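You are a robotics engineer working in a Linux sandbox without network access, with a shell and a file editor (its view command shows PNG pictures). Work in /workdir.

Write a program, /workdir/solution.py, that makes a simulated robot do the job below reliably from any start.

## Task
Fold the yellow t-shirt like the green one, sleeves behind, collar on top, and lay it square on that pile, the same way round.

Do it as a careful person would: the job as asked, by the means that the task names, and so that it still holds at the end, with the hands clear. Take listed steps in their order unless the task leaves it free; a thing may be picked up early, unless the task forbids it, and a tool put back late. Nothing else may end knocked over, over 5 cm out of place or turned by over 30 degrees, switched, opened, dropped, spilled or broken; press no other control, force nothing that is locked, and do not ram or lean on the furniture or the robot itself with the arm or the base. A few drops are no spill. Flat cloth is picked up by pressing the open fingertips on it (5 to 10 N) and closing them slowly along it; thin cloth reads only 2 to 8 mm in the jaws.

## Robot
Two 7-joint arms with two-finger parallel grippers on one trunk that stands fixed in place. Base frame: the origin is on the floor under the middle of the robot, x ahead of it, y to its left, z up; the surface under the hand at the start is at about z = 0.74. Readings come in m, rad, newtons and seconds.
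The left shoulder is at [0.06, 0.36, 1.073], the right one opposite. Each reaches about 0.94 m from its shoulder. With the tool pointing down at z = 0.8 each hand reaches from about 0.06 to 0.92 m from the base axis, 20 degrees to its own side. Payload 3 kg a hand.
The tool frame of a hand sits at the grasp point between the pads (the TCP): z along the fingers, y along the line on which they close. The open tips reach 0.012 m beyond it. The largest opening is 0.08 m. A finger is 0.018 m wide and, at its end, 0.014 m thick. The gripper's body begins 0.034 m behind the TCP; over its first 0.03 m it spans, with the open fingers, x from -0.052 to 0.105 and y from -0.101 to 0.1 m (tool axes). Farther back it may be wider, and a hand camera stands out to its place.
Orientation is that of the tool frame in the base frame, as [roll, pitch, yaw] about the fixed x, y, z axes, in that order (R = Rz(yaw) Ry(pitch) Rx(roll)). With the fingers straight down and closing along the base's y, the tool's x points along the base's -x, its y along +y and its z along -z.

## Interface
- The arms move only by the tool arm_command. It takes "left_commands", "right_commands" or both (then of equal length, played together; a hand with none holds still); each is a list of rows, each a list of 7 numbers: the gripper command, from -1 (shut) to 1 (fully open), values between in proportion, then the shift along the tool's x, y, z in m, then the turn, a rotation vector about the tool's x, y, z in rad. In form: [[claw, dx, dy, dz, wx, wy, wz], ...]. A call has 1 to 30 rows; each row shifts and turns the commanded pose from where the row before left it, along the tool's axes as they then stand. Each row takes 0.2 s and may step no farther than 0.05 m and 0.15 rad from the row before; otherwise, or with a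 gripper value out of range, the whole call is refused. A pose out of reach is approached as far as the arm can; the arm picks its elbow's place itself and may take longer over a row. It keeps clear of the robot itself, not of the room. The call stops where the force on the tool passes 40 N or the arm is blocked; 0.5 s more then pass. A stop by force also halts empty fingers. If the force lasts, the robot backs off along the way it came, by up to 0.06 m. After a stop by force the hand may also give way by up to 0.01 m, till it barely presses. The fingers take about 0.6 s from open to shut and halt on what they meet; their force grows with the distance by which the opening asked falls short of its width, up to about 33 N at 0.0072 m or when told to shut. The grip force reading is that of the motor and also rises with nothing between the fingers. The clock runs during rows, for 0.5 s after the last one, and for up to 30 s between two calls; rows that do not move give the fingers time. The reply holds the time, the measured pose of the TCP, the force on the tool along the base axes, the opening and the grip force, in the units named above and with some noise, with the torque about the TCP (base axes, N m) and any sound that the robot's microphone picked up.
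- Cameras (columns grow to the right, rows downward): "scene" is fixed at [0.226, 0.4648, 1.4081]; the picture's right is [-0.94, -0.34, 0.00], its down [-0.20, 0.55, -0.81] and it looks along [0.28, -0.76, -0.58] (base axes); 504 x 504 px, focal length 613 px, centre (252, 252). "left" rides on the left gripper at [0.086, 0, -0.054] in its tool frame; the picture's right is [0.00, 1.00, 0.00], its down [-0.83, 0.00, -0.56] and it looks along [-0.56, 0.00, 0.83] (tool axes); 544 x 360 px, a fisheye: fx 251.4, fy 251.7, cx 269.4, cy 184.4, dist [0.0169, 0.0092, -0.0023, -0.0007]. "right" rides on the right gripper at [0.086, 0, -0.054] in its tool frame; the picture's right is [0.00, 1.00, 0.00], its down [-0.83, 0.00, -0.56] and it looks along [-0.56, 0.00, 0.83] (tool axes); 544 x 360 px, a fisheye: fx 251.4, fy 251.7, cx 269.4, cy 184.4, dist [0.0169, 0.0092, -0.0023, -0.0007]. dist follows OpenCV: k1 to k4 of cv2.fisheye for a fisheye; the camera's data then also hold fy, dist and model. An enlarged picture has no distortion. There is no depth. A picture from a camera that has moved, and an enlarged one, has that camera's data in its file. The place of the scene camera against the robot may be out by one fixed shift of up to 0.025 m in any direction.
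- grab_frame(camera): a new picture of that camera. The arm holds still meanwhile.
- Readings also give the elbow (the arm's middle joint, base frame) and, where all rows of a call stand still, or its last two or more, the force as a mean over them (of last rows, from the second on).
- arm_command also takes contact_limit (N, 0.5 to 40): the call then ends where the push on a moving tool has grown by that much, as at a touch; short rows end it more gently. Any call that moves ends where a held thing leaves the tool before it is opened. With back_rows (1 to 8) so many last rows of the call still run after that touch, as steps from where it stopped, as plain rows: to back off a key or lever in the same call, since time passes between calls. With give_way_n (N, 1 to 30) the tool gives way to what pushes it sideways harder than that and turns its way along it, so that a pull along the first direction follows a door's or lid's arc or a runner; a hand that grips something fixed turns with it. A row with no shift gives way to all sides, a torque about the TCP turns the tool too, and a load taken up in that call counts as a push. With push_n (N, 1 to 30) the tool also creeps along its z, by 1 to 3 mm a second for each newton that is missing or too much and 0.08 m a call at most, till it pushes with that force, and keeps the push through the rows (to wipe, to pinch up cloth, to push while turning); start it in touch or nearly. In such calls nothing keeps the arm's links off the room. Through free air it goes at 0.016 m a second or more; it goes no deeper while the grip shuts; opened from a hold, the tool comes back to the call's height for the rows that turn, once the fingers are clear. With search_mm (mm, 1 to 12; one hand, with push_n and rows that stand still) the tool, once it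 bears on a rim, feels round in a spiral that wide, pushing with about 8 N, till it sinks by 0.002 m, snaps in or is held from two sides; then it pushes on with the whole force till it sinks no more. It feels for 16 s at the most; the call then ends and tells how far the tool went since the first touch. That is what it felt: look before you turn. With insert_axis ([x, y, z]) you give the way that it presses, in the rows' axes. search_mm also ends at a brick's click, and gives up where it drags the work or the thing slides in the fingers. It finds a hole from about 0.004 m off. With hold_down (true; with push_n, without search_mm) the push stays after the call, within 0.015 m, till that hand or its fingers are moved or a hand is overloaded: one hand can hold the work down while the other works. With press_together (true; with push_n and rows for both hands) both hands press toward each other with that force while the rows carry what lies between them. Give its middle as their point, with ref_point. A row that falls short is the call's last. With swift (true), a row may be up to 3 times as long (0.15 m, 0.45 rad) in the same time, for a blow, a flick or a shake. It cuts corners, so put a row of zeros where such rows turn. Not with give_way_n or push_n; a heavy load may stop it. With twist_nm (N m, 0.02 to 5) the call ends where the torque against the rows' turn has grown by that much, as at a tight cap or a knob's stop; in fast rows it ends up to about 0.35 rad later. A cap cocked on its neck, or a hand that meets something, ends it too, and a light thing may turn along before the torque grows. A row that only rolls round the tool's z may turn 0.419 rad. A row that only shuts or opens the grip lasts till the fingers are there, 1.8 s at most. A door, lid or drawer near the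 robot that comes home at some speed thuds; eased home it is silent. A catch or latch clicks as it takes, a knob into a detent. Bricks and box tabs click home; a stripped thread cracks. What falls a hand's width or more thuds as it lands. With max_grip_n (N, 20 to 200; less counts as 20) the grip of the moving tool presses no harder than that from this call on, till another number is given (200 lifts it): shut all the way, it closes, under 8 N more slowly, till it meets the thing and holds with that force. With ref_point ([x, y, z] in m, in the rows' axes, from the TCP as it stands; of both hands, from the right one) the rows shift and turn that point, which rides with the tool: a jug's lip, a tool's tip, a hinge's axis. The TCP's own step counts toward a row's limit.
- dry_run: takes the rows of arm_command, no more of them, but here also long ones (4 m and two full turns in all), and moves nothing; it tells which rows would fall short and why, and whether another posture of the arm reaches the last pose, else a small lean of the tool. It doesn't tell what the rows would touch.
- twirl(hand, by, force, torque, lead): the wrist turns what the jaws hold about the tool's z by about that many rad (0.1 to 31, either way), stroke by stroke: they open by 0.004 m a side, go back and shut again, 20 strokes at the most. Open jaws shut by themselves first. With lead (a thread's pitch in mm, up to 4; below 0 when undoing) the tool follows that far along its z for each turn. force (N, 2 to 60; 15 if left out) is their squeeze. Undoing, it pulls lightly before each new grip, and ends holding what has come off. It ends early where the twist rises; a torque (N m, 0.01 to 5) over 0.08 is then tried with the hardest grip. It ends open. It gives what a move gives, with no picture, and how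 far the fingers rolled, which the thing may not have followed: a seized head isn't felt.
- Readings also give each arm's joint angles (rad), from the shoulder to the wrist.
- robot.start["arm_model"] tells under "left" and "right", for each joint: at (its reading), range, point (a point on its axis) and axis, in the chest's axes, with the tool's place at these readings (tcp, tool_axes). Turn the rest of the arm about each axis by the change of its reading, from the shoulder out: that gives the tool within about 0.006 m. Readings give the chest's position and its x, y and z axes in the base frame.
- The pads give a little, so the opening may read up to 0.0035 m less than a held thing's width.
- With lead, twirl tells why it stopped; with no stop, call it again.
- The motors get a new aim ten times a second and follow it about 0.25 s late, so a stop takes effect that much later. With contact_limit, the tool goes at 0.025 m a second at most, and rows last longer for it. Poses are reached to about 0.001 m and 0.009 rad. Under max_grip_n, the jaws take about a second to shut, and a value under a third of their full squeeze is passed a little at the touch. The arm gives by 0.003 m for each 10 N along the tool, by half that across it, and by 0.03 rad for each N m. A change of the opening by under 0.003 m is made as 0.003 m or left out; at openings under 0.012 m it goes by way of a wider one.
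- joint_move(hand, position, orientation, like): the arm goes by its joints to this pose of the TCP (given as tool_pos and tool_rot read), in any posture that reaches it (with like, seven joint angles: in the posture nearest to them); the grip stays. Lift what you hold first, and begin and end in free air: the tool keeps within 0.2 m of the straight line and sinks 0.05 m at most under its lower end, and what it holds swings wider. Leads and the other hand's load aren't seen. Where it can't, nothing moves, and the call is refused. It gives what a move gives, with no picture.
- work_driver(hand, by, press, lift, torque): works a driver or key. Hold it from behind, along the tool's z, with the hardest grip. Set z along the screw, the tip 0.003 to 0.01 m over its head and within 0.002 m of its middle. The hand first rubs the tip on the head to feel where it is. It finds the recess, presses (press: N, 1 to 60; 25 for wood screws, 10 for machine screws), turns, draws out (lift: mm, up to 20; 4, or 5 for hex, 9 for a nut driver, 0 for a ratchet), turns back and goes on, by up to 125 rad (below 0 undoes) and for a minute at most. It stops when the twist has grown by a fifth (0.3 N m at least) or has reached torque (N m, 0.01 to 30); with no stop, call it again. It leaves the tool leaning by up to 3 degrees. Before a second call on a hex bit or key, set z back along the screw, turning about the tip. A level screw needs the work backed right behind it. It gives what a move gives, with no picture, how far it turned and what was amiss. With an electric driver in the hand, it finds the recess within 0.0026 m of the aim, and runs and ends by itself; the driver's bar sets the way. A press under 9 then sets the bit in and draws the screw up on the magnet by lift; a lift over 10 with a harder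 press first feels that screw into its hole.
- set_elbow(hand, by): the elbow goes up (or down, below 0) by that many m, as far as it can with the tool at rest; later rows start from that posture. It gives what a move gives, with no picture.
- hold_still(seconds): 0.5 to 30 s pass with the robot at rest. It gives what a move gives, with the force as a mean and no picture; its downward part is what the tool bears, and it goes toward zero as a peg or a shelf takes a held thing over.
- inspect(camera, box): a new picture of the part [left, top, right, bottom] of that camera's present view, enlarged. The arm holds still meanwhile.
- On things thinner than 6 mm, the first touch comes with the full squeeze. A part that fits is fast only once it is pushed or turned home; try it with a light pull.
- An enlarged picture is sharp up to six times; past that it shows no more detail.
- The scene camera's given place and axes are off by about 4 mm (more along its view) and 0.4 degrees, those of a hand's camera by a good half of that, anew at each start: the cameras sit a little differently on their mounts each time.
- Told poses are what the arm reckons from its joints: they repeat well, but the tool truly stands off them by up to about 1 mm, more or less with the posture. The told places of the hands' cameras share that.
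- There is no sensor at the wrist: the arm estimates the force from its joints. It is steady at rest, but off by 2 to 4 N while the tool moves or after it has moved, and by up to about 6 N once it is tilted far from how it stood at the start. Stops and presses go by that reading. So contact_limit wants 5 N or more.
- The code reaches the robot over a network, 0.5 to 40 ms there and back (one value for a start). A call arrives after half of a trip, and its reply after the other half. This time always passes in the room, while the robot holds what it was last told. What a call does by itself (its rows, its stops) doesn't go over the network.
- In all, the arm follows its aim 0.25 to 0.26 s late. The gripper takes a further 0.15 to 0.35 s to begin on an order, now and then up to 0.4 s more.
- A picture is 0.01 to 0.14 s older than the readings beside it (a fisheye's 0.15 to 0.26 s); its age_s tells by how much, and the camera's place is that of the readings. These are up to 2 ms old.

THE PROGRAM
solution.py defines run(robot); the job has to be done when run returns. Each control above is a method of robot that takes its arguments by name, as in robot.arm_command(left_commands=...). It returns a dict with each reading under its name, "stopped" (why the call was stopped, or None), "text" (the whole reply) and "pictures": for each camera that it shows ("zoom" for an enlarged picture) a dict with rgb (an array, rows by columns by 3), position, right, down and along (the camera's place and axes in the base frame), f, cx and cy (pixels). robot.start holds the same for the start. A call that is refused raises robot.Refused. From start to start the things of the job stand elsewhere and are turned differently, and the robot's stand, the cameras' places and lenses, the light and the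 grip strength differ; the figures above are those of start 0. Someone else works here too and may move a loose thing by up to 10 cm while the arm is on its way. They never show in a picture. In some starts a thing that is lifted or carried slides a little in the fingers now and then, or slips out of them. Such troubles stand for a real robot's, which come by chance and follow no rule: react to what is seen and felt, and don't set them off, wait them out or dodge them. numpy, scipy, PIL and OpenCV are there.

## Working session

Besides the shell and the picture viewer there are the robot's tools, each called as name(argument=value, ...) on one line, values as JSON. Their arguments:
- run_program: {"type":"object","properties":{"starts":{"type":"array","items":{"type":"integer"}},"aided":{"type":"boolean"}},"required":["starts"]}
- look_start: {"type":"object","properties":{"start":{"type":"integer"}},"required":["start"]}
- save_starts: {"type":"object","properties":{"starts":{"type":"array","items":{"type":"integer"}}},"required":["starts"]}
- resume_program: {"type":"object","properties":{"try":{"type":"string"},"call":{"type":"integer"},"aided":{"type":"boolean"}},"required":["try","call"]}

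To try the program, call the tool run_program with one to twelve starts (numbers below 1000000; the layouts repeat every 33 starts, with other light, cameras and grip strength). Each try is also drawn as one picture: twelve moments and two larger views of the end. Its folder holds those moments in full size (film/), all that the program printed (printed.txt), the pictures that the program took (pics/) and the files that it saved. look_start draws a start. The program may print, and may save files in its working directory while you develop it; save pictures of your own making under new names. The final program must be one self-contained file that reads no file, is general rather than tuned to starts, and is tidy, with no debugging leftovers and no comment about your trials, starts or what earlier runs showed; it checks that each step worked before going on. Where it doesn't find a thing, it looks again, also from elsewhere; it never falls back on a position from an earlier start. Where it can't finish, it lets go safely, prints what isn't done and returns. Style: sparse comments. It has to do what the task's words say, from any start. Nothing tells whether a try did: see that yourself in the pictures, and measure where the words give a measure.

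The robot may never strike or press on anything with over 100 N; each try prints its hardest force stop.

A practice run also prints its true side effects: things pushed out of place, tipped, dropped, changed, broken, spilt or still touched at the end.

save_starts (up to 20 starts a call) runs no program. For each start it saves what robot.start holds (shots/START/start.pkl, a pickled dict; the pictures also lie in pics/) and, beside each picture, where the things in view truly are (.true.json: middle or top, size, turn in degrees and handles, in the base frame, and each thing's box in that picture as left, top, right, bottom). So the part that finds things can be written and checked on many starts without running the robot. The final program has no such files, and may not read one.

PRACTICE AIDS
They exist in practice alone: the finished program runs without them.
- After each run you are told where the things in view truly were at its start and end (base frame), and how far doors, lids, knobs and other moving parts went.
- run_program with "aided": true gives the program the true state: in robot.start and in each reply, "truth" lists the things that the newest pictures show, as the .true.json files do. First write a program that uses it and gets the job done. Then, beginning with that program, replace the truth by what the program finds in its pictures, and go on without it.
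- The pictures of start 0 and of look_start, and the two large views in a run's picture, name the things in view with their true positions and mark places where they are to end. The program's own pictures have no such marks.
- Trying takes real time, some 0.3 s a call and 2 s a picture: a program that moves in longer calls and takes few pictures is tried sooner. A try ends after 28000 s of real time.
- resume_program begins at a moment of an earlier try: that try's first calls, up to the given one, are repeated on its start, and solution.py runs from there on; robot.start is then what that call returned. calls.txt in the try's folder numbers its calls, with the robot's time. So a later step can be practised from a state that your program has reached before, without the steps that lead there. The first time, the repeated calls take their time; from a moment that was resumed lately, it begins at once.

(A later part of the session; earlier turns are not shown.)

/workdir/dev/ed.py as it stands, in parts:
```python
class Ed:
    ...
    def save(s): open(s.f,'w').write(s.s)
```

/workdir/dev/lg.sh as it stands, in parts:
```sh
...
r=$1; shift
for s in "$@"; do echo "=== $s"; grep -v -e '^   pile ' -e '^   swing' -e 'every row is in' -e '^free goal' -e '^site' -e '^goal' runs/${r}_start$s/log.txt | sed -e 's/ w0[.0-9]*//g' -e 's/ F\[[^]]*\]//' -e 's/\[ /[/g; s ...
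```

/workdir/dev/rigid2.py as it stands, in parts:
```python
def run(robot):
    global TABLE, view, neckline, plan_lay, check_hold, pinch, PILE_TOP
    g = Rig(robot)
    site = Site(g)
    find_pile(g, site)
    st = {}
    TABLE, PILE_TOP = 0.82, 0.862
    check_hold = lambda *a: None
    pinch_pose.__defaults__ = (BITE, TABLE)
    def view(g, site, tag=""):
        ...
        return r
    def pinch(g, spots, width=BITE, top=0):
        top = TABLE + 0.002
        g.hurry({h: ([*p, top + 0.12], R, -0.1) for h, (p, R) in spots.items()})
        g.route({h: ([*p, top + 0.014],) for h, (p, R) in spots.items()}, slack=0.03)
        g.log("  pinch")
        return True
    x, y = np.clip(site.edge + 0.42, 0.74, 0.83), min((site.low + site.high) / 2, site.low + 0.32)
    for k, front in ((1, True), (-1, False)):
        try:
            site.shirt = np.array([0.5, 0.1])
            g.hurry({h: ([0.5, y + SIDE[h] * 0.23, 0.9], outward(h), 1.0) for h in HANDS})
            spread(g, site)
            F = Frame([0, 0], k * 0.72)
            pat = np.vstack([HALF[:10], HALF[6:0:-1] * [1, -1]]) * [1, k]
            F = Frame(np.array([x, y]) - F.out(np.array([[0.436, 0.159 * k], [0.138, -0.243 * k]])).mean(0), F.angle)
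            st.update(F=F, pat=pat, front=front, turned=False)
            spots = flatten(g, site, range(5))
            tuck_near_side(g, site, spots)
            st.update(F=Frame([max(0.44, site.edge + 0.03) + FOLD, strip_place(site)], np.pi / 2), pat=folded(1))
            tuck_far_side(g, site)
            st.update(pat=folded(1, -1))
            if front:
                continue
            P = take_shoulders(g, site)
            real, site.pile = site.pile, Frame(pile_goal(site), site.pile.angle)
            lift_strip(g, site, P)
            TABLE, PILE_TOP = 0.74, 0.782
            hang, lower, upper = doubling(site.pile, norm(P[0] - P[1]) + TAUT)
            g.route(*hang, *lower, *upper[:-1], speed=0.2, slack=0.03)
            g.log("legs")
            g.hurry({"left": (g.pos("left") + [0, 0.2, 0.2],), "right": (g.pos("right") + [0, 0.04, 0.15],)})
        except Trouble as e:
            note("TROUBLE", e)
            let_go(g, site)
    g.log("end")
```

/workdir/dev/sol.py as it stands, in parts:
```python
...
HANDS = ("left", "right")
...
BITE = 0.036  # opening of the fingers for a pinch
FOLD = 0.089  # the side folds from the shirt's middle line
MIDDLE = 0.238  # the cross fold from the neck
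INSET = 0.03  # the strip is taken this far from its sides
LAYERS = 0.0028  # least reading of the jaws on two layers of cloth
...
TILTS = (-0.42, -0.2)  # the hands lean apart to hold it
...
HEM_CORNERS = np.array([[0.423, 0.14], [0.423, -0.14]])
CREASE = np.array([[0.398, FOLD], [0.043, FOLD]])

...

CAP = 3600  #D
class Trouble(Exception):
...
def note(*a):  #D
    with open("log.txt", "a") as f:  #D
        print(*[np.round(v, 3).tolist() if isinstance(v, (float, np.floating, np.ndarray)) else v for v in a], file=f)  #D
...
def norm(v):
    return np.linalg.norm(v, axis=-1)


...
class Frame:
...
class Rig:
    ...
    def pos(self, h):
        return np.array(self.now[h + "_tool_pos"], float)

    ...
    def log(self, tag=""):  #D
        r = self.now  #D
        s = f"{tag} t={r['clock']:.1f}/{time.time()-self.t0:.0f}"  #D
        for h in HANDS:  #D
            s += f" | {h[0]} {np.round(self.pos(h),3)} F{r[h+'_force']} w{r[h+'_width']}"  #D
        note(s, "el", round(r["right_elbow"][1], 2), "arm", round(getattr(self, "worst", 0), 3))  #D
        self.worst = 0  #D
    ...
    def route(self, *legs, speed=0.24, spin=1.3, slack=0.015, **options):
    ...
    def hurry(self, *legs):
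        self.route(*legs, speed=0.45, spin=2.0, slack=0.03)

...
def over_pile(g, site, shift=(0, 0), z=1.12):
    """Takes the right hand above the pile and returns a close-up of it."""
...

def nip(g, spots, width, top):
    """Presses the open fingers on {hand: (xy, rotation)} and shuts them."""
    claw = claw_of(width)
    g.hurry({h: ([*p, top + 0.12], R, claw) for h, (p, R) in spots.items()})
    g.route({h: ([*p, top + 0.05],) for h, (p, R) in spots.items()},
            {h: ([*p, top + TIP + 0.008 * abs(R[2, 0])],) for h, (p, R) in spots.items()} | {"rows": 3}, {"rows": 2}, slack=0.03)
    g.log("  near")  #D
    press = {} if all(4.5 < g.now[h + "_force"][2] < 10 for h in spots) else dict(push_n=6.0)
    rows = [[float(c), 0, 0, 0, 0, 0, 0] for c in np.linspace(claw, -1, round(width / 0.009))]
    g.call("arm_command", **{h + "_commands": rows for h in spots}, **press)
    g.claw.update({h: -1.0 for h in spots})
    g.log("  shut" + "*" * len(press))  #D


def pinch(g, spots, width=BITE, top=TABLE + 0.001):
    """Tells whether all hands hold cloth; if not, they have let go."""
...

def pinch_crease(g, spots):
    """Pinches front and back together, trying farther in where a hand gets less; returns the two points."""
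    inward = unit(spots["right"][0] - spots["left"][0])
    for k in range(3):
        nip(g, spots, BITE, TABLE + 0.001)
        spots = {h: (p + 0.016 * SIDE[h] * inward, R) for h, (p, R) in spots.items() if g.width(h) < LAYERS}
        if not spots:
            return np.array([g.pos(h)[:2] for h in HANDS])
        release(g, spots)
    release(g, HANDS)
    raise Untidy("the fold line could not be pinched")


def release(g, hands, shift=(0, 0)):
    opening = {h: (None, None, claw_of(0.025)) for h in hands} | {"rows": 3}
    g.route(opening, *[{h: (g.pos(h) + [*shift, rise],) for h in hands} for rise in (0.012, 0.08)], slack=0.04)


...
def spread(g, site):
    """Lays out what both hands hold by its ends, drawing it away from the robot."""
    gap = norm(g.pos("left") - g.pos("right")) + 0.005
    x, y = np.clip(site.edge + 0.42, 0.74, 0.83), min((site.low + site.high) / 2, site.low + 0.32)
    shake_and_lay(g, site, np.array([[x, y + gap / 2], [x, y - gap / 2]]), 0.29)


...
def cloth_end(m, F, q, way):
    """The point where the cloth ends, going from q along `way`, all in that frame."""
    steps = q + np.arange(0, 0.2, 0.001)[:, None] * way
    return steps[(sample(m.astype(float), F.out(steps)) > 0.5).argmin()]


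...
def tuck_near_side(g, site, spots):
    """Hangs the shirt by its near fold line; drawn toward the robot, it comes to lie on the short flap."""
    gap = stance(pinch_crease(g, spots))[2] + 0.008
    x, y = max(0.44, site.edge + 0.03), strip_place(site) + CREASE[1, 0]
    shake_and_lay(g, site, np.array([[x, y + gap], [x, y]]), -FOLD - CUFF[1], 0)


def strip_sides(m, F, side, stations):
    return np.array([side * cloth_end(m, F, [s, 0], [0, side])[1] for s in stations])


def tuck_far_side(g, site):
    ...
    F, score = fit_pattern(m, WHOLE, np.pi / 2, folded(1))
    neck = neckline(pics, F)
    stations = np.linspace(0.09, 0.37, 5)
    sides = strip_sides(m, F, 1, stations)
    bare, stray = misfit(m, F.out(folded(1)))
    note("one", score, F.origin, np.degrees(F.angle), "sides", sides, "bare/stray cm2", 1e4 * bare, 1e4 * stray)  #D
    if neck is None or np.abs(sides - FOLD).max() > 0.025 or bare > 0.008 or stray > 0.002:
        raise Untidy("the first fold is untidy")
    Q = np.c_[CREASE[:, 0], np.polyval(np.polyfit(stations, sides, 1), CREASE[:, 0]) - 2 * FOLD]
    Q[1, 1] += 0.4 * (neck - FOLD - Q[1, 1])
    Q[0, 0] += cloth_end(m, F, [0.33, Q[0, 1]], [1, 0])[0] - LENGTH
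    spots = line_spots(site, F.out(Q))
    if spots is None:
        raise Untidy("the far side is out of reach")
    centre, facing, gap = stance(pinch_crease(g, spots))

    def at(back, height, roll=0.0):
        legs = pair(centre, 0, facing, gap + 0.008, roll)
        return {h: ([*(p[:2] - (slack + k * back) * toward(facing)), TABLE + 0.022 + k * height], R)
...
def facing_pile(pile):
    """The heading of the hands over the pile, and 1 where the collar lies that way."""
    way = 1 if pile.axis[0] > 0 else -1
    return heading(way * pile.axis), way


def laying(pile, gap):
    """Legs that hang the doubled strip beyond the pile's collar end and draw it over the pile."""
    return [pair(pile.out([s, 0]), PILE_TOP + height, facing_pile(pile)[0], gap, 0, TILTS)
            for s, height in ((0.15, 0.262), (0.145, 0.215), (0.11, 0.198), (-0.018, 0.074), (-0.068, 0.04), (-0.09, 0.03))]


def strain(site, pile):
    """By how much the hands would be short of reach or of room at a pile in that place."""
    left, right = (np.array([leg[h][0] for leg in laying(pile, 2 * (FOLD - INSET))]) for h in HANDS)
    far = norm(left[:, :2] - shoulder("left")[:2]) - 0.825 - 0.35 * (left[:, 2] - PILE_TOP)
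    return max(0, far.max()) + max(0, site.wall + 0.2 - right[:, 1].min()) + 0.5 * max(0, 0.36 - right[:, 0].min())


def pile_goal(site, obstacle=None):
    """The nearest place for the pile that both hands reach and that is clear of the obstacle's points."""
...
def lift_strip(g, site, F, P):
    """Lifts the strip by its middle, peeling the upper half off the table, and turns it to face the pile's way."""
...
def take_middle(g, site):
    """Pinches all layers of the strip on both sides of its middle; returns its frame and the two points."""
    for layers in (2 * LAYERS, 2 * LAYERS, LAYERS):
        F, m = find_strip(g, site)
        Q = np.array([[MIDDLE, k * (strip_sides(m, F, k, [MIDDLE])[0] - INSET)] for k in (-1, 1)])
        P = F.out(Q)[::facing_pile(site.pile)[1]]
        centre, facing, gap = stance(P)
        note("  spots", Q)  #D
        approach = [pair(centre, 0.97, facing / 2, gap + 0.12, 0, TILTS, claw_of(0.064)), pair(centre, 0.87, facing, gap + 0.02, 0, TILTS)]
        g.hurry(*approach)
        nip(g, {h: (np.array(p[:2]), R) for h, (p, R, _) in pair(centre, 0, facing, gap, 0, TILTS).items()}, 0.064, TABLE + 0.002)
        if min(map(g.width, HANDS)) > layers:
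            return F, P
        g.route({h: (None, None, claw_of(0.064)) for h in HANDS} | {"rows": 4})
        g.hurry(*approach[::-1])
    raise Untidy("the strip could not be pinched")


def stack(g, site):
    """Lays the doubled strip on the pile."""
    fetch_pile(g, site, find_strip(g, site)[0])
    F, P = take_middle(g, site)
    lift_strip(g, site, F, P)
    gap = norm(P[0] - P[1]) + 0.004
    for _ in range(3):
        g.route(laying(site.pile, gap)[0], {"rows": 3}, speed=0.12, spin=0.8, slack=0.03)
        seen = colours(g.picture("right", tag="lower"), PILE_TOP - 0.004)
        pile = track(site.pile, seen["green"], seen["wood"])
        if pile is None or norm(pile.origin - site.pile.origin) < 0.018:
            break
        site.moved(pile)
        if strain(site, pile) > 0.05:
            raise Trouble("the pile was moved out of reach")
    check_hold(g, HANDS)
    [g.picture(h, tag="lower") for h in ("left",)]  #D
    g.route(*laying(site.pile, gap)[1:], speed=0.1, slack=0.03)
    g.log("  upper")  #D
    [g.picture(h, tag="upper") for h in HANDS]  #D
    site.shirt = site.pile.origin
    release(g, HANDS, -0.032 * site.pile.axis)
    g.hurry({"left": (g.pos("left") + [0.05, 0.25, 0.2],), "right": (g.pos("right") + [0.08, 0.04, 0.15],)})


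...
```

View /workdir/dev/m1.png

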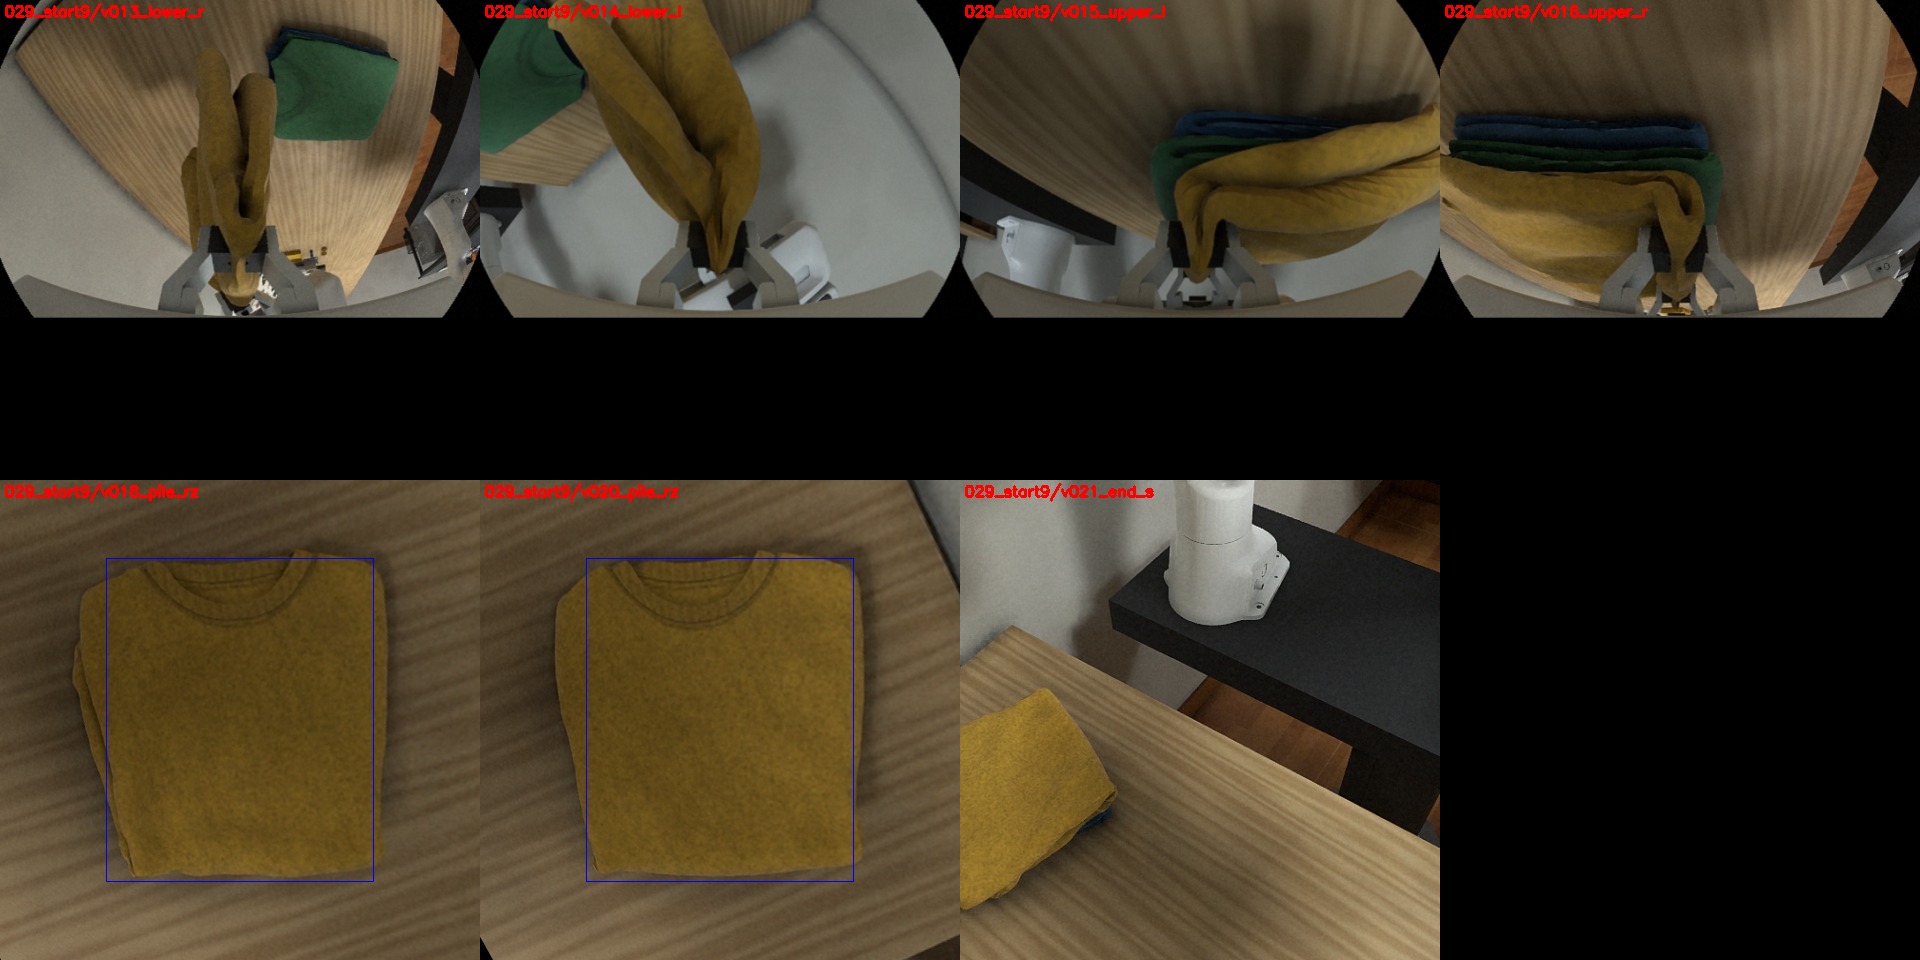

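```bash
cd /workdir; cat > dev/p11.py <<'E'
from dev.ed import Ed
e=Ed()
e.rep('FOLD = 0.089','FOLD = 0.084')
e.rep('CREASE = np.array([[0.398, FOLD], [0.043, FOLD]])','CREASE = np.array([[0.398, 0.081], [0.042, 0.086]])')
e.rep('INSET = 0.03  # the strip is taken this far from its sides','GAP = 0.114  # between the hands that carry the strip')
e.rep('laying(pile, 2 * (FOLD - INSET))','laying(pile)')
e.rep('def laying(pile, gap):','def laying(pile):')
e.rep('facing_pile(pile)[0], gap, 0, TILTS)','facing_pile(pile)[0], GAP + 0.004, 0, TILTS)')
e.rep('''        Q = np.array([[MIDDLE, k * (strip_sides(m, F, k, [MIDDLE])[0] - INSET)] for k in (-1, 1)])
''','''        middle = np.mean([cloth_end(m, F, [MIDDLE, 0], [0, k]) for k in (-1, 1)], 0)
        Q = middle + [[0, -GAP / 2], [0, GAP / 2]]
''')
e.rep('''    gap = norm(P[0] - P[1]) + 0.004
    for _ in range(3):
        g.route(laying(site.pile, gap)[0]''','''    for _ in range(3):
        g.route(laying(site.pile)[0]''')
e.rep('*laying(site.pile, gap)[1:]','*laying(site.pile)[1:]')
e.rep('''CREASE[:, 0]) - 2 * FOLD]
    Q[1, 1] += 0.4 * (neck - FOLD - Q[1, 1])
''','''CREASE[:, 0]) - 2 * CREASE[:, 1]]
    Q[1, 1] += 0.4 * (neck - CREASE[1, 1] - Q[1, 1])
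    Q[0, 1] += np.clip(cloth_end(m, F, [0.38, 0], [0, -1])[1] + 0.072 - Q[0, 1], -0.008, 0.012)
''')
e.rep('np.array([[x, y + gap], [x, y]]), -FOLD','np.array([[x + CREASE[1, 1] - CREASE[0, 1], y + gap], [x, y]]), -FOLD')
e.save()
s=open('/workdir/dev/rigid2.py').read()
i=s.index('            P = take_shoulders'); j=s.index('        except Trouble as e')
s=s[:i]+'''            def nip(g, spots, width, top):
                pinch(g, spots)
                g.now["left_width"] = g.now["right_width"] = 0.007
            real, site.pile = site.pile, Frame(pile_goal(site), site.pile.angle)
            F, P = take_middle(g, site)
            lift_strip(g, site, F, P)
            TABLE, PILE_TOP = 0.74, 0.79
            g.route(*laying(site.pile), speed=0.2, slack=0.03)
            g.log("legs")
            note(g.now["left_joint angles"], g.now["right_joint angles"])
            release(g, HANDS, -0.032 * site.pile.axis)
            g.hurry({"left": (g.pos("left") + [0.05, 0.25, 0.2],), "right": (g.pos("right") + [0.08, 0.04, 0.15],)})
            over_pile(g, site, z=1.2)
'''+s[j:]
s=s.replace('check_hold, pinch, PILE_TOP','check_hold, pinch, PILE_TOP, nip, pinch_crease')
s=s.replace('''    x, y = np.clip(site.edge + 0.42''','''    def pinch_crease(g, spots):
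        pinch(g, spots)
        return np.array([g.pos(h)[:2] for h in HANDS])
    x, y = np.clip(site.edge + 0.42''')
s=s.replace('for k, front in ((1, True), (-1, False)):','for k, front in ((-1, False),):')
open('/workdir/dev/rigid2.py','w').write(s)
E
python3 -m dev.p11; cat dev/sol.py dev/rigid2.py > solution.py; python3 dev/fake.py 9 026 | tail -32
```

```text
pile [0.548, -0.359] -25.774 wall -0.588 0.0949999988079071 []
 hung t=8.5/0 | l [0.47 0.331 1.2 ] w0.08 | r [ 0.47 -0.134 1.2 ] w0.08 el -0.35 arm -0.472
 laid t=12.0/0 | l [0.73 0.331 0.842] w0.08 | r [ 0.73 -0.134 0.842] w0.08 el -0.28 arm -0.401
fit top 0.87 [0.495, 0.256] -40.99 hem 0.368 -4.615 off [-0.164, 0.065] area 0.109 bare/stray 310.28 0.0 front False
 hold (0, 0.07) [[0.057, 0.135], [0.057, -0.135]]
 plan 0.036 [[0.83, 0.189], [0.737, -0.068]] 0.376 160.0
 pinch t=17.4/1 | l [0.627 0.321 0.836] w0.036000000000000004 | r [0.449 0.117 0.836] w0.036000000000000004 el -0.2 arm -0.419
 hung t=21.1/1 | l [0.519 0.339 1.286] w0.036000000000000004 | r [0.425 0.082 1.286] w0.036000000000000004 el -0.28 arm -0.378
 laid t=25.2/1 | l [0.821 0.193 0.842] w0.036000000000000004 | r [ 0.727 -0.065 0.842] w0.036000000000000004 el -0.27 arm -0.384
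fit top 0.319 [0.773, -0.029] 150.693 hem 0.859 160.074 off [-0.029, -0.023] area 0.138 bare/stray 200.52 139.48 front True
 hold (0.3, 1) [[0.422, 0.141], [0.422, -0.14]]
 plan 0.093 [[0.508, 0.341], [0.324, 0.123]] -0.423 140.0
 pinch t=30.6/1 | l [0.49 0.317 0.836] w0.036000000000000004 | r [0.394 0.052 0.836] w0.036000000000000004 el -0.24 arm -0.409
 hung t=34.7/1 | l [0.669 0.086 1.333] w0.036000000000000004 | r [ 0.485 -0.132 1.333] w0.036000000000000004 el -0.34 arm -0.45
 laid t=39.6/2 | l [0.515 0.335 0.842] w0.036000000000000004 | r [0.332 0.116 0.842] w0.036000000000000004 el -0.19 arm -0.282
fit top 0.873 [0.741, -0.04] 139.973 hem 0.857 140.098 off [0.001, 0.001] area 0.148 bare/stray 0.0 0.0 front True
 pinch t=45.2/2 | l [0.382 0.154 0.836] w0.036000000000000004 | r [ 0.653 -0.079 0.836] w0.036000000000000004 el -0.27 arm -0.421
 hung t=47.7/2 | l [0.602 0.361 1.197] w0.036000000000000004 | r [ 0.597 -0.004 1.197] w0.036000000000000004 el -0.27 arm -0.381
 laid t=52.0/2 | l [0.455 0.366 0.842] w0.036000000000000004 | r [0.45 0.001 0.842] w0.036000000000000004 el -0.23 arm -0.332
one 0.872 [0.523, -0.041] 89.956 sides [0.084, 0.085, 0.085, 0.085, 0.085] bare/stray cm2 0.0 0.0
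 pinch t=57.2/3 | l [0.608 0.358 0.836] w0.036000000000000004 | r [0.61 0.001 0.836] w0.036000000000000004 el -0.2 arm -0.381
 up t=59.9/3 | l [0.471 0.361 0.977] w0.036000000000000004 | r [ 0.452 -0.004 0.992] w0.036000000000000004 el -0.29 arm -0.399
 tucked t=62.2/3 | l [0.606 0.362 0.842] w0.036000000000000004 | r [ 0.602 -0.003 0.842] w0.036000000000000004 el -0.21 arm -0.316
strip 0.85 [0.524, -0.041] 90.037 widths [0.171, 0.171, 0.171, 0.171, 0.171] bare/stray cm2 0.0 0.0
 spots [[0.238, -0.058], [0.238, 0.056]]
 pinch t=68.3/3 | l [0.581 0.197 0.836] w0.036000000000000004 | r [0.467 0.197 0.836] w0.036000000000000004 el -0.12 arm -0.397
 hung t=71.2/3 | l [0.583 0.047 1.02 ] w0.036000000000000004 | r [0.465 0.047 1.02 ] w0.036000000000000004 el -0.28 arm -0.379
 turned t=73.5/3 | l [0.638 0.014 1.12 ] w0.036000000000000004 | r [ 0.587 -0.092 1.12 ] w0.036000000000000004 el -0.32 arm -0.435
legs t=78.0/4 | l [ 0.507 -0.147 0.82 ] w0.036000000000000004 | r [ 0.456 -0.253 0.82 ] w0.036000000000000004 el -0.29 arm -0.404
[0.559, -0.026, 0.068, 2.224, 0.002, 0.946, 0.627] [0.779, 0.193, -0.407, 2.675, 0.99, 0.251, -1.695]
 swing [0.0, -0.107, 0.31, 1.855, 0.033, 1.388, 1.802]
end t=84.1/4 | l [0.48 0.261 1.2 ] w0.08 | r [ 0.563 -0.189 1.2 ] w0.025 el -0.33 arm -0.507
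```

run_program(starts=[0,1,14,22,26,28,20,32,31,8], aided=true)

```text
start 0: the program ran to its end; ended at 117 s after 96 calls; force stops 0; side effects: none; picture: runs/030_start0/film.png
truly, at the start (base frame, m): yellow t-shirt middle [0.416, -0.048, 0.77], its own corners (two of the hem, then the upper outer ends) [[0.382, -0.034, 0.741], [0.395, 0.023, 0.742], [0.374, -0.013, 0.763], [0.45, -0.05, 0.741]], the middle of its top edge [0.454, 0.013, 0.743], 21% lying open; folded green t-shirt middle [0.417, -0.329, 0.771], turned -96.0 degrees; folded blue t-shirt middle [0.427, -0.332, 0.75], turned -99.0 degrees
truly, at the end (base frame, m): yellow t-shirt middle [0.416, -0.048, 0.77], its own corners (two of the hem, then the upper outer ends) [[0.382, -0.034, 0.741], [0.395, 0.023, 0.742], [0.374, -0.013, 0.763], [0.45, -0.05, 0.741]], the middle of its top edge [0.454, 0.013, 0.743], 21% lying open; folded green t-shirt middle [0.417, -0.329, 0.771], turned -96.0 degrees

start 1: the program ran to its end; ended at 113 s after 92 calls; force stops 0; side effects: none; picture: runs/030_start1/film.png
truly, at the start (base frame, m): yellow t-shirt middle [0.687, -0.162, 0.77], its own corners (two of the hem, then the upper outer ends) [[0.651, -0.166, 0.741], [0.635, -0.11, 0.742], [0.634, -0.151, 0.763], [0.718, -0.148, 0.741]], the middle of its top edge [0.691, -0.09, 0.743], 21% lying open; folded green t-shirt middle [0.641, -0.439, 0.771], turned -56.0 degrees; folded blue t-shirt middle [0.645, -0.434, 0.75], turned -58.0 degrees
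truly, at the end (base frame, m): yellow t-shirt middle [0.687, -0.162, 0.77], its own corners (two of the hem, then the upper outer ends) [[0.651, -0.166, 0.741], [0.635, -0.11, 0.742], [0.634, -0.151, 0.763], [0.718, -0.148, 0.741]], the middle of its top edge [0.691, -0.09, 0.743], 21% lying open

start 14: the program ran to its end; ended at 113 s after 93 calls; force stops 0; side effects: none; picture: runs/030_start14/film.png
truly, at the start (base frame, m): yellow t-shirt middle [0.574, -0.051, 0.77], its own corners (two of the hem, then the upper outer ends) [[0.547, -0.026, 0.741], [0.579, 0.023, 0.742], [0.547, -0.004, 0.763], [0.605, -0.065, 0.741]], the middle of its top edge [0.63, -0.006, 0.743], 21% lying open; folded green t-shirt middle [0.712, -0.358, 0.771], turned -112.0 degrees; folded blue t-shirt middle [0.721, -0.354, 0.75], turned -114.0 degrees
truly, at the end (base frame, m): yellow t-shirt middle [0.574, -0.051, 0.77], its own corners (two of the hem, then the upper outer ends) [[0.547, -0.026, 0.741], [0.579, 0.023, 0.742], [0.547, -0.004, 0.763], [0.605, -0.065, 0.741]], the middle of its top edge [0.63, -0.006, 0.743], 21% lying open

start 22: the program ran to its end; ended at 107 s after 93 calls; force stops 0; side effects: none; picture: runs/030_start22/film.png
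truly, at the start (base frame, m): yellow t-shirt middle [0.479, -0.147, 0.77], its own corners (two of the hem, then the upper outer ends) [[0.443, -0.139, 0.741], [0.447, -0.08, 0.742], [0.432, -0.119, 0.763], [0.513, -0.143, 0.741]], the middle of its top edge [0.506, -0.08, 0.743], 21% lying open; folded green t-shirt middle [0.421, -0.379, 0.771], turned -107.0 degrees; folded blue t-shirt middle [0.431, -0.377, 0.75], turned -109.0 degrees
truly, at the end (base frame, m): yellow t-shirt middle [0.479, -0.147, 0.77], its own corners (two of the hem, then the upper outer ends) [[0.443, -0.139, 0.741], [0.447, -0.08, 0.742], [0.432, -0.119, 0.763], [0.513, -0.143, 0.741]], the middle of its top edge [0.506, -0.08, 0.743], 21% lying open

start 26: the program ran to its end; ended at 115 s after 95 calls; force stops 0; side effects: none; picture: runs/030_start26/film.png
truly, at the start (base frame, m): yellow t-shirt middle [0.449, -0.204, 0.77], its own corners (two of the hem, then the upper outer ends) [[0.415, -0.189, 0.741], [0.432, -0.132, 0.742], [0.409, -0.167, 0.763], [0.483, -0.208, 0.741]], the middle of its top edge [0.489, -0.145, 0.743], 21% lying open; folded green t-shirt middle [0.456, -0.441, 0.771], turned -83.0 degrees; folded blue t-shirt middle [0.468, -0.431, 0.75], turned -85.0 degrees
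truly, at the end (base frame, m): yellow t-shirt middle [0.449, -0.204, 0.77], its own corners (two of the hem, then the upper outer ends) [[0.415, -0.189, 0.741], [0.432, -0.132, 0.742], [0.409, -0.167, 0.763], [0.483, -0.208, 0.741]], the middle of its top edge [0.489, -0.145, 0.743], 21% lying open; folded green t-shirt middle [0.456, -0.441, 0.771], turned -83.0 degrees

start 28: the program ran to its end; ended at 122 s after 91 calls; force stops 0; side effects: none; picture: runs/030_start28/film.png
truly, at the start (base frame, m): yellow t-shirt middle [0.607, -0.063, 0.77], its own corners (two of the hem, then the upper outer ends) [[0.578, -0.04, 0.742], [0.607, 0.011, 0.742], [0.576, -0.017, 0.763], [0.639, -0.074, 0.741]], the middle of its top edge [0.66, -0.014, 0.743], 21% lying open; folded green t-shirt middle [0.613, -0.334, 0.771], turned -114.0 degrees; folded blue t-shirt middle [0.622, -0.33, 0.75], turned -116.0 degrees
truly, at the end (base frame, m): yellow t-shirt middle [0.607, -0.063, 0.77], its own corners (two of the hem, then the upper outer ends) [[0.578, -0.04, 0.742], [0.607, 0.011, 0.742], [0.576, -0.017, 0.763], [0.639, -0.074, 0.741]], the middle of its top edge [0.66, -0.014, 0.743], 21% lying open

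start 20: the program ran to its end; ended at 112 s after 92 calls; force stops 0; side effects: none; picture: runs/030_start20/film.png
truly, at the start (base frame, m): yellow t-shirt middle [0.484, -0.091, 0.77], its own corners (two of the hem, then the upper outer ends) [[0.448, -0.093, 0.741], [0.435, -0.036, 0.742], [0.431, -0.078, 0.763], [0.516, -0.078, 0.741]], the middle of its top edge [0.492, -0.02, 0.743], 21% lying open; folded green t-shirt middle [0.525, -0.369, 0.771], turned -110.0 degrees; folded blue t-shirt middle [0.534, -0.367, 0.75], turned -112.0 degrees; scrap tray middle [0.668, 0.475, 0.751], turned -90.0 degrees
truly, at the end (base frame, m): yellow t-shirt middle [0.484, -0.091, 0.77], its own corners (two of the hem, then the upper outer ends) [[0.448, -0.093, 0.741], [0.435, -0.036, 0.742], [0.431, -0.078, 0.763], [0.516, -0.078, 0.741]], the middle of its top edge [0.492, -0.02, 0.743], 21% lying open

start 32: the program ran to its end; ended at 117 s after 93 calls; force stops 0; side effects: none; picture: runs/030_start32/film.png
truly, at the start (base frame, m): yellow t-shirt middle [0.599, -0.217, 0.77], its own corners (two of the hem, then the upper outer ends) [[0.568, -0.198, 0.741], [0.589, -0.144, 0.742], [0.563, -0.176, 0.763], [0.633, -0.224, 0.741]], the middle of its top edge [0.646, -0.162, 0.743], 21% lying open; folded green t-shirt middle [0.589, -0.455, 0.771], turned -67.0 degrees; folded blue t-shirt middle [0.596, -0.448, 0.75], turned -69.0 degrees
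truly, at the end (base frame, m): yellow t-shirt middle [0.599, -0.217, 0.77], its own corners (two of the hem, then the upper outer ends) [[0.568, -0.198, 0.741], [0.589, -0.144, 0.742], [0.563, -0.176, 0.763], [0.633, -0.224, 0.741]], the middle of its top edge [0.646, -0.162, 0.743], 21% lying open

start 31: the program ran to its end; ended at 108 s after 92 calls; force stops 0; side effects: none; picture: runs/030_start31/film.png
truly, at the start (base frame, m): yellow t-shirt middle [0.501, -0.149, 0.77], its own corners (two of the hem, then the upper outer ends) [[0.471, -0.128, 0.741], [0.497, -0.075, 0.742], [0.468, -0.105, 0.763], [0.534, -0.158, 0.741]], the middle of its top edge [0.552, -0.097, 0.743], 21% lying open; folded green t-shirt middle [0.563, -0.419, 0.771], turned -109.0 degrees; folded blue t-shirt middle [0.573, -0.417, 0.75], turned -112.0 degrees
truly, at the end (base frame, m): yellow t-shirt middle [0.5, -0.149, 0.769], its own corners (two of the hem, then the upper outer ends) [[0.471, -0.128, 0.742], [0.497, -0.075, 0.742], [0.468, -0.104, 0.762], [0.534, -0.158, 0.742]], the middle of its top edge [0.552, -0.097, 0.743], 21% lying open

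start 8: the program ran to its end; ended at 111 s after 92 calls; force stops 0; side effects: none; picture: runs/030_start8/film.png
truly, at the start (base frame, m): yellow t-shirt middle [0.669, -0.003, 0.77], its own corners (two of the hem, then the upper outer ends) [[0.633, 0.003, 0.741], [0.633, 0.062, 0.742], [0.62, 0.022, 0.763], [0.703, 0.003, 0.741]], the middle of its top edge [0.692, 0.065, 0.743], 21% lying open; folded green t-shirt middle [0.599, -0.378, 0.771], turned -101.0 degrees; folded blue t-shirt middle [0.609, -0.38, 0.75], turned -103.0 degrees
truly, at the end (base frame, m): yellow t-shirt middle [0.669, -0.003, 0.77], its own corners (two of the hem, then the upper outer ends) [[0.633, 0.003, 0.741], [0.633, 0.062, 0.742], [0.62, 0.022, 0.763], [0.703, 0.003, 0.741]], the middle of its top edge [0.692, 0.065, 0.743], 21% lying open
```

```bash
cd /workdir; for s in 0 1 14 22 26 28 20 32 31 8; do echo == $s $(grep '^site' runs/030_start$s/log.txt | cut -c1-30); grep -e TROUBLE -e dry -e '!!' -e '^legs' -e '^\[' -e impossible -e swivel runs/030_start$s/log.txt | sed -e 's/ F\[[^]]*\]//g' -e 's/ w0[.0-9]*//g' -e 's/\[ /[/g; s/  */ /g' | cut -c1-220; done
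```

```text
== 0 site 0.238 -0.536 0.456 [0.421
 swivel -0.032 3 0.049 [0.667, -0.103, -0.237, 2.087, 0.176, 1.059, -1.14]
legs t=103.3/133 | l [0.368 -0.188 0.82 ] | r [0.357 -0.306 0.82 ] el -0.35 arm -0.48
[0.668, 0.6, 0.396, 2.126, 0.33, 0.124, -1.009] [0.529, -0.017, -0.367, 2.906, 0.445, 0.442, -1.724]
 swivel 0.018 1 0.048 [0.208, -0.222, -0.075, 2.915, 0.216, 0.775, -1.497]
== 1 site 0.428 -0.624 0.372 [0.651
 impossible left hand would fall short: row 5 (row 5: the arm would meet the other arm; short by 0.021 m and 0.017 rad; another posture of the arm reaches the last pose)
legs t=102.1/147 | l [0.507 -0.333 0.818] | r [0.577 -0.43 0.819] el -0.32 arm -0.535
[0.836, 1.068, 0.225, 1.215, -0.403, 0.478, 0.283] [0.356, 0.48, -0.51, 2.183, 0.571, 0.754, -2.775]
== 14 site 0.428 -0.532 0.46 [0.722,
 impossible left hand would fall short: row 5 (row 5: the arm would meet the other arm; short by 0.009 m and 0.017 rad; another posture of the arm reaches the last pose)
legs t=103.6/136 | l [0.527 -0.135 0.82 ] | r [0.487 -0.248 0.82 ] el -0.28 arm -0.395
[0.244, 0.798, 0.564, 1.81, 0.019, 0.492, -1.306] [0.768, 0.255, -0.428, 2.58, 0.942, 0.314, -1.754]
== 22 site 0.24 -0.58 0.41 [0.418, -
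legs t=94.1/137 | l [0.398 -0.21 0.819] | r [0.366 -0.324 0.82 ] el -0.37 arm -0.493
[0.695, 0.665, 0.342, 1.953, 0.382, 0.3, -1.248] [1.415, -0.063, -1.34, 2.918, 0.328, 0.372, -1.518]
 swivel -0.011 2 0.06 [0.456, -0.244, -0.401, 2.918, 0.089, 0.728, -1.276]
== 26 site 0.282 -0.626 0.366 [0.462
legs t=100.6/145 | l [0.361 -0.323 0.819] | r [0.379 -0.44 0.82 ] el -0.5 arm -0.609
[1.066, 0.815, 0.103, 1.676, 0.173, 0.257, -0.463] [1.269, -0.34, -1.782, 2.864, -0.499, 0.37, -1.744]
 swivel 0.019 2 0.045 [0.37, -0.283, -0.805, 2.922, -0.066, 0.609, -2.049]
== 28 site 0.39 -0.532 0.46 [0.623,
legs t=110.8/154 | l [0.528 -0.126 0.819] | r [0.484 -0.234 0.82 ] el -0.27 arm -0.39
[0.183, 0.812, 0.613, 1.82, -0.042, 0.506, -1.318] [0.799, 0.253, -0.421, 2.581, 0.934, 0.295, -1.67]
== 20 site 0.238 -0.588 0.41 [0.528,
legs t=99.6/133 | l [0.464 -0.189 0.819] | r [0.428 -0.305 0.82 ] el -0.29 arm -0.403
[0.504, 0.74, 0.426, 1.843, 0.208, 0.414, -1.271] [1.161, 0.182, -0.887, 2.752, 1.108, 0.333, -2.032]
 swivel 0.028 1 0.055 [0.702, -0.173, -0.565, 2.911, 0.253, 0.363, -1.347]
== 32 site 0.386 -0.626 0.364 [0.598
 impossible left hand would fall short: row 5 (row 5: the arm would meet the other arm; short by 0.021 m and 0.017 rad; another posture of the arm reaches the last pose)
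legs t=106.6/153 | l [0.472 -0.313 0.82 ] | r [0.518 -0.421 0.822] el -0.31 arm -0.514
[0.932, 0.929, 0.105, 1.463, -0.054, 0.34, -0.124] [0.581, 0.384, -0.702, 2.4, 0.698, 0.674, -2.69]
== 31 site 0.284 -0.616 0.362 [0.563
legs t=99.0/149 | l [0.502 -0.166 0.82 ] | r [0.462 -0.279 0.82 ] el -0.3 arm -0.412
[0.377, 0.777, 0.489, 1.806, 0.105, 0.456, -1.272] [0.759, 0.197, -0.471, 2.663, 0.944, 0.307, -1.847]
== 8 site 0.436 -0.534 0.46 [0.606,
 impossible left hand would fall short: row 5 (row 5: the arm would meet the other arm; short by 0.02 m and 0.017 rad; another posture of the arm reaches the last pose)
legs t=99.7/159 | l [0.524 -0.163 0.82 ] | r [0.503 -0.279 0.822] el -0.31 arm -0.433
[0.475, 0.763, 0.37, 1.775, 0.257, 0.433, -1.262] [0.393, 0.241, -0.176, 2.553, 0.716, 0.344, -1.831]
```

```bash
cd /workdir; sed -i 's/^CAP = 3600/CAP = 3300/' dev/sol.py; cp dev/sol.py solution.py; cp dev/sol.py dev/sol_v5.py; python3 -c "import solution"; python3 -m pyflakes solution.py 2>/dev/null | head
```

```text
(no output)
```

run_program(starts=[46,48,55,47,59,61,64,65], aided=true)

```text
start 46: the program ran to its end; ended at 234 s after 183 calls; force stops 0; side effects: none; picture: runs/031_start46/film.png
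truly, at the start (base frame, m): yellow t-shirt middle [0.497, -0.17, 0.77], its own corners (two of the hem, then the upper outer ends) [[0.47, -0.146, 0.741], [0.502, -0.096, 0.742], [0.47, -0.123, 0.763], [0.529, -0.183, 0.741]], the middle of its top edge [0.553, -0.125, 0.743], 21% lying open; folded green t-shirt middle [0.48, -0.387, 0.771], turned -76.0 degrees; folded blue t-shirt middle [0.49, -0.375, 0.75], turned -78.0 degrees
truly, at the end (base frame, m): yellow t-shirt middle [0.485, -0.389, 0.8], its own corners (two of the hem, then the upper outer ends) [[0.555, -0.326, 0.784], [0.548, -0.417, 0.794], [0.532, -0.383, 0.789], [0.548, -0.395, 0.801]], the middle of its top edge [0.598, -0.35, 0.783], 27% lying open; folded green t-shirt middle [0.492, -0.376, 0.771], turned -73.0 degrees; folded blue t-shirt middle [0.502, -0.377, 0.75], turned -74.0 degrees
The shirt lies folded on the pile.

start 48: the program crashed; ended at 431 s after 336 calls; force stops 0; side effects: small tee is still touched; picture: runs/031_start48/film.png
truly, at the start (base frame, m): yellow t-shirt middle [0.584, -0.032, 0.77], its own corners (two of the hem, then the upper outer ends) [[0.547, -0.035, 0.741], [0.532, 0.022, 0.742], [0.53, -0.02, 0.763], [0.615, -0.017, 0.741]], the middle of its top edge [0.589, 0.04, 0.743], 21% lying open; folded green t-shirt middle [0.504, -0.317, 0.771], turned -99.0 degrees; folded blue t-shirt middle [0.514, -0.32, 0.75], turned -101.0 degrees
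truly, at the end (base frame, m): yellow t-shirt middle [0.686, 0.128, 0.755], its own corners (two of the hem, then the upper outer ends) [[0.716, 0.352, 0.749], [0.692, 0.176, 0.77], [0.584, 0.004, 0.742], [0.629, 0.119, 0.751]], the middle of its top edge [0.709, 0.002, 0.755], 33% lying open; scrap tray middle [0.768, 0.525, 0.751], turned -90.0 degrees; folded blue t-shirt middle [0.511, -0.28, 0.75], turned -97.0 degrees; folded green t-shirt middle [0.5, -0.268, 0.771], turned -94.0 degrees
time cap

start 55: the program crashed; ended at 418 s after 321 calls; force stops 0; side effects: tee pile was pushed out of place; small tee is still touched; picture: runs/031_start55/film.png
truly, at the start (base frame, m): yellow t-shirt middle [0.479, -0.147, 0.77], its own corners (two of the hem, then the upper outer ends) [[0.443, -0.139, 0.741], [0.446, -0.08, 0.742], [0.432, -0.119, 0.763], [0.513, -0.144, 0.741]], the middle of its top edge [0.506, -0.08, 0.743], 21% lying open; folded green t-shirt middle [0.421, -0.379, 0.771], turned -107.0 degrees; folded blue t-shirt middle [0.431, -0.378, 0.75], turned -109.0 degrees; scrap tray middle [0.668, 0.475, 0.751], turned -90.0 degrees
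truly, at the end (base frame, m): yellow t-shirt middle [0.534, 0.126, 0.748], its own corners (two of the hem, then the upper outer ends) [[0.579, 0.321, 0.742], [0.516, 0.317, 0.741], [0.568, 0.021, 0.741], [0.499, 0.035, 0.745]], the middle of its top edge [0.528, -0.05, 0.742], 45% lying open; scrap tray middle [0.668, 0.475, 0.751], turned -90.0 degrees; folded green t-shirt middle [0.458, -0.268, 0.771], turned -102.0 degrees; folded blue t-shirt middle [0.464, -0.282, 0.75], turned -104.0 degrees
time cap

start 47: the program crashed; ended at 409 s after 288 calls; force stops 0; side effects: small tee is still touched; picture: runs/031_start47/film.png
truly, at the start (base frame, m): yellow t-shirt middle [0.574, -0.051, 0.77], its own corners (two of the hem, then the upper outer ends) [[0.547, -0.026, 0.741], [0.579, 0.023, 0.742], [0.547, -0.004, 0.763], [0.605, -0.065, 0.741]], the middle of its top edge [0.63, -0.006, 0.743], 21% lying open; folded green t-shirt middle [0.712, -0.358, 0.771], turned -112.0 degrees; folded blue t-shirt middle [0.721, -0.354, 0.75], turned -114.0 degrees
truly, at the end (base frame, m): yellow t-shirt middle [0.597, 0.102, 0.745], its own corners (two of the hem, then the upper outer ends) [[0.708, 0.354, 0.746], [0.429, 0.293, 0.74], [0.463, -0.011, 0.748], [0.779, 0.05, 0.741]], the middle of its top edge [0.625, -0.095, 0.742], 87% lying open; folded green t-shirt middle [0.712, -0.358, 0.771], turned -112.0 degrees; folded blue t-shirt middle [0.721, -0.354, 0.75], turned -114.0 degrees
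time cap

start 59: the program crashed; ended at 415 s after 299 calls; force stops 0; side effects: small tee is still touched; picture: runs/031_start59/film.png
truly, at the start (base frame, m): yellow t-shirt middle [0.449, -0.204, 0.77], its own corners (two of the hem, then the upper outer ends) [[0.415, -0.189, 0.741], [0.432, -0.132, 0.742], [0.409, -0.167, 0.763], [0.483, -0.208, 0.741]], the middle of its top edge [0.489, -0.145, 0.743], 21% lying open; folded green t-shirt middle [0.456, -0.441, 0.771], turned -83.0 degrees; folded blue t-shirt middle [0.468, -0.431, 0.75], turned -85.0 degrees
truly, at the end (base frame, m): yellow t-shirt middle [0.477, 0.03, 0.753], its own corners (two of the hem, then the upper outer ends) [[0.48, 0.317, 0.769], [0.49, 0.116, 0.742], [0.462, -0.192, 0.748], [0.511, 0.051, 0.741]], the middle of its top edge [0.443, -0.126, 0.742], 37% lying open; scrap tray middle [0.718, 0.425, 0.751], turned -90.0 degrees; pump head middle [0.598, 0.705, 0.749], turned -90.0 degrees
time cap

start 61: the program crashed; ended at 450 s after 326 calls; force stops 0; side effects: tee pile was pushed out of place; picture: runs/031_start61/film.png
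truly, at the start (base frame, m): yellow t-shirt middle [0.607, -0.063, 0.77], its own corners (two of the hem, then the upper outer ends) [[0.578, -0.04, 0.742], [0.607, 0.011, 0.742], [0.576, -0.017, 0.763], [0.639, -0.074, 0.741]], the middle of its top edge [0.66, -0.014, 0.743], 21% lying open; folded green t-shirt middle [0.613, -0.334, 0.771], turned -114.0 degrees; folded blue t-shirt middle [0.622, -0.33, 0.75], turned -116.0 degrees
truly, at the end (base frame, m): yellow t-shirt middle [0.531, 0.221, 0.749], its own corners (two of the hem, then the upper outer ends) [[0.557, 0.444, 0.742], [0.504, 0.447, 0.742], [0.493, 0.136, 0.754], [0.515, 0.102, 0.753]], the middle of its top edge [0.52, 0.026, 0.742], 48% lying open; folded green t-shirt middle [0.62, -0.188, 0.771], turned -107.0 degrees; folded blue t-shirt middle [0.63, -0.201, 0.75], turned -108.0 degrees
time cap

start 64: the program crashed; ended at 433 s after 324 calls; force stops 1, the hardest at 40 N; side effects: tee pile was pushed out of place; small tee is still touched; picture: runs/031_start64/film.png
truly, at the start (base frame, m): yellow t-shirt middle [0.501, -0.149, 0.77], its own corners (two of the hem, then the upper outer ends) [[0.471, -0.127, 0.741], [0.497, -0.075, 0.742], [0.468, -0.105, 0.763], [0.534, -0.158, 0.741]], the middle of its top edge [0.552, -0.097, 0.743], 21% lying open; folded green t-shirt middle [0.563, -0.419, 0.771], turned -109.0 degrees; folded blue t-shirt middle [0.573, -0.416, 0.75], turned -112.0 degrees
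truly, at the end (base frame, m): yellow t-shirt middle [0.533, 0.004, 0.923], its own corners (two of the hem, then the upper outer ends) [[0.591, 0.025, 0.83], [0.51, 0.011, 0.829], [0.58, 0.007, 0.871], [0.489, -0.002, 0.878]], the middle of its top edge [0.531, -0.025, 0.805], 10% lying open; folded green t-shirt middle [0.463, -0.352, 0.771], turned -95.0 degrees; folded blue t-shirt middle [0.476, -0.364, 0.75], turned -99.0 degrees
time cap

start 65: the program crashed; ended at 416 s after 324 calls; force stops 1, the hardest at 40 N; side effects: tee pile was pushed out of place; small tee is still touched; picture: runs/031_start65/film.png
truly, at the start (base frame, m): yellow t-shirt middle [0.599, -0.217, 0.77], its own corners (two of the hem, then the upper outer ends) [[0.568, -0.198, 0.741], [0.589, -0.144, 0.742], [0.563, -0.176, 0.763], [0.633, -0.224, 0.741]], the middle of its top edge [0.646, -0.162, 0.743], 21% lying open; folded green t-shirt middle [0.589, -0.455, 0.771], turned -67.0 degrees; folded blue t-shirt middle [0.596, -0.448, 0.75], turned -69.0 degrees
truly, at the end (base frame, m): yellow t-shirt middle [0.548, -0.355, 0.796], its own corners (two of the hem, then the upper outer ends) [[0.572, -0.277, 0.79], [0.633, -0.367, 0.79], [0.59, -0.326, 0.783], [0.616, -0.371, 0.804]], the middle of its top edge [0.649, -0.291, 0.783], 27% lying open; folded green t-shirt middle [0.559, -0.355, 0.771], turned -62.0 degrees; folded blue t-shirt middle [0.57, -0.363, 0.75], turned -63.0 degrees
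time cap
```

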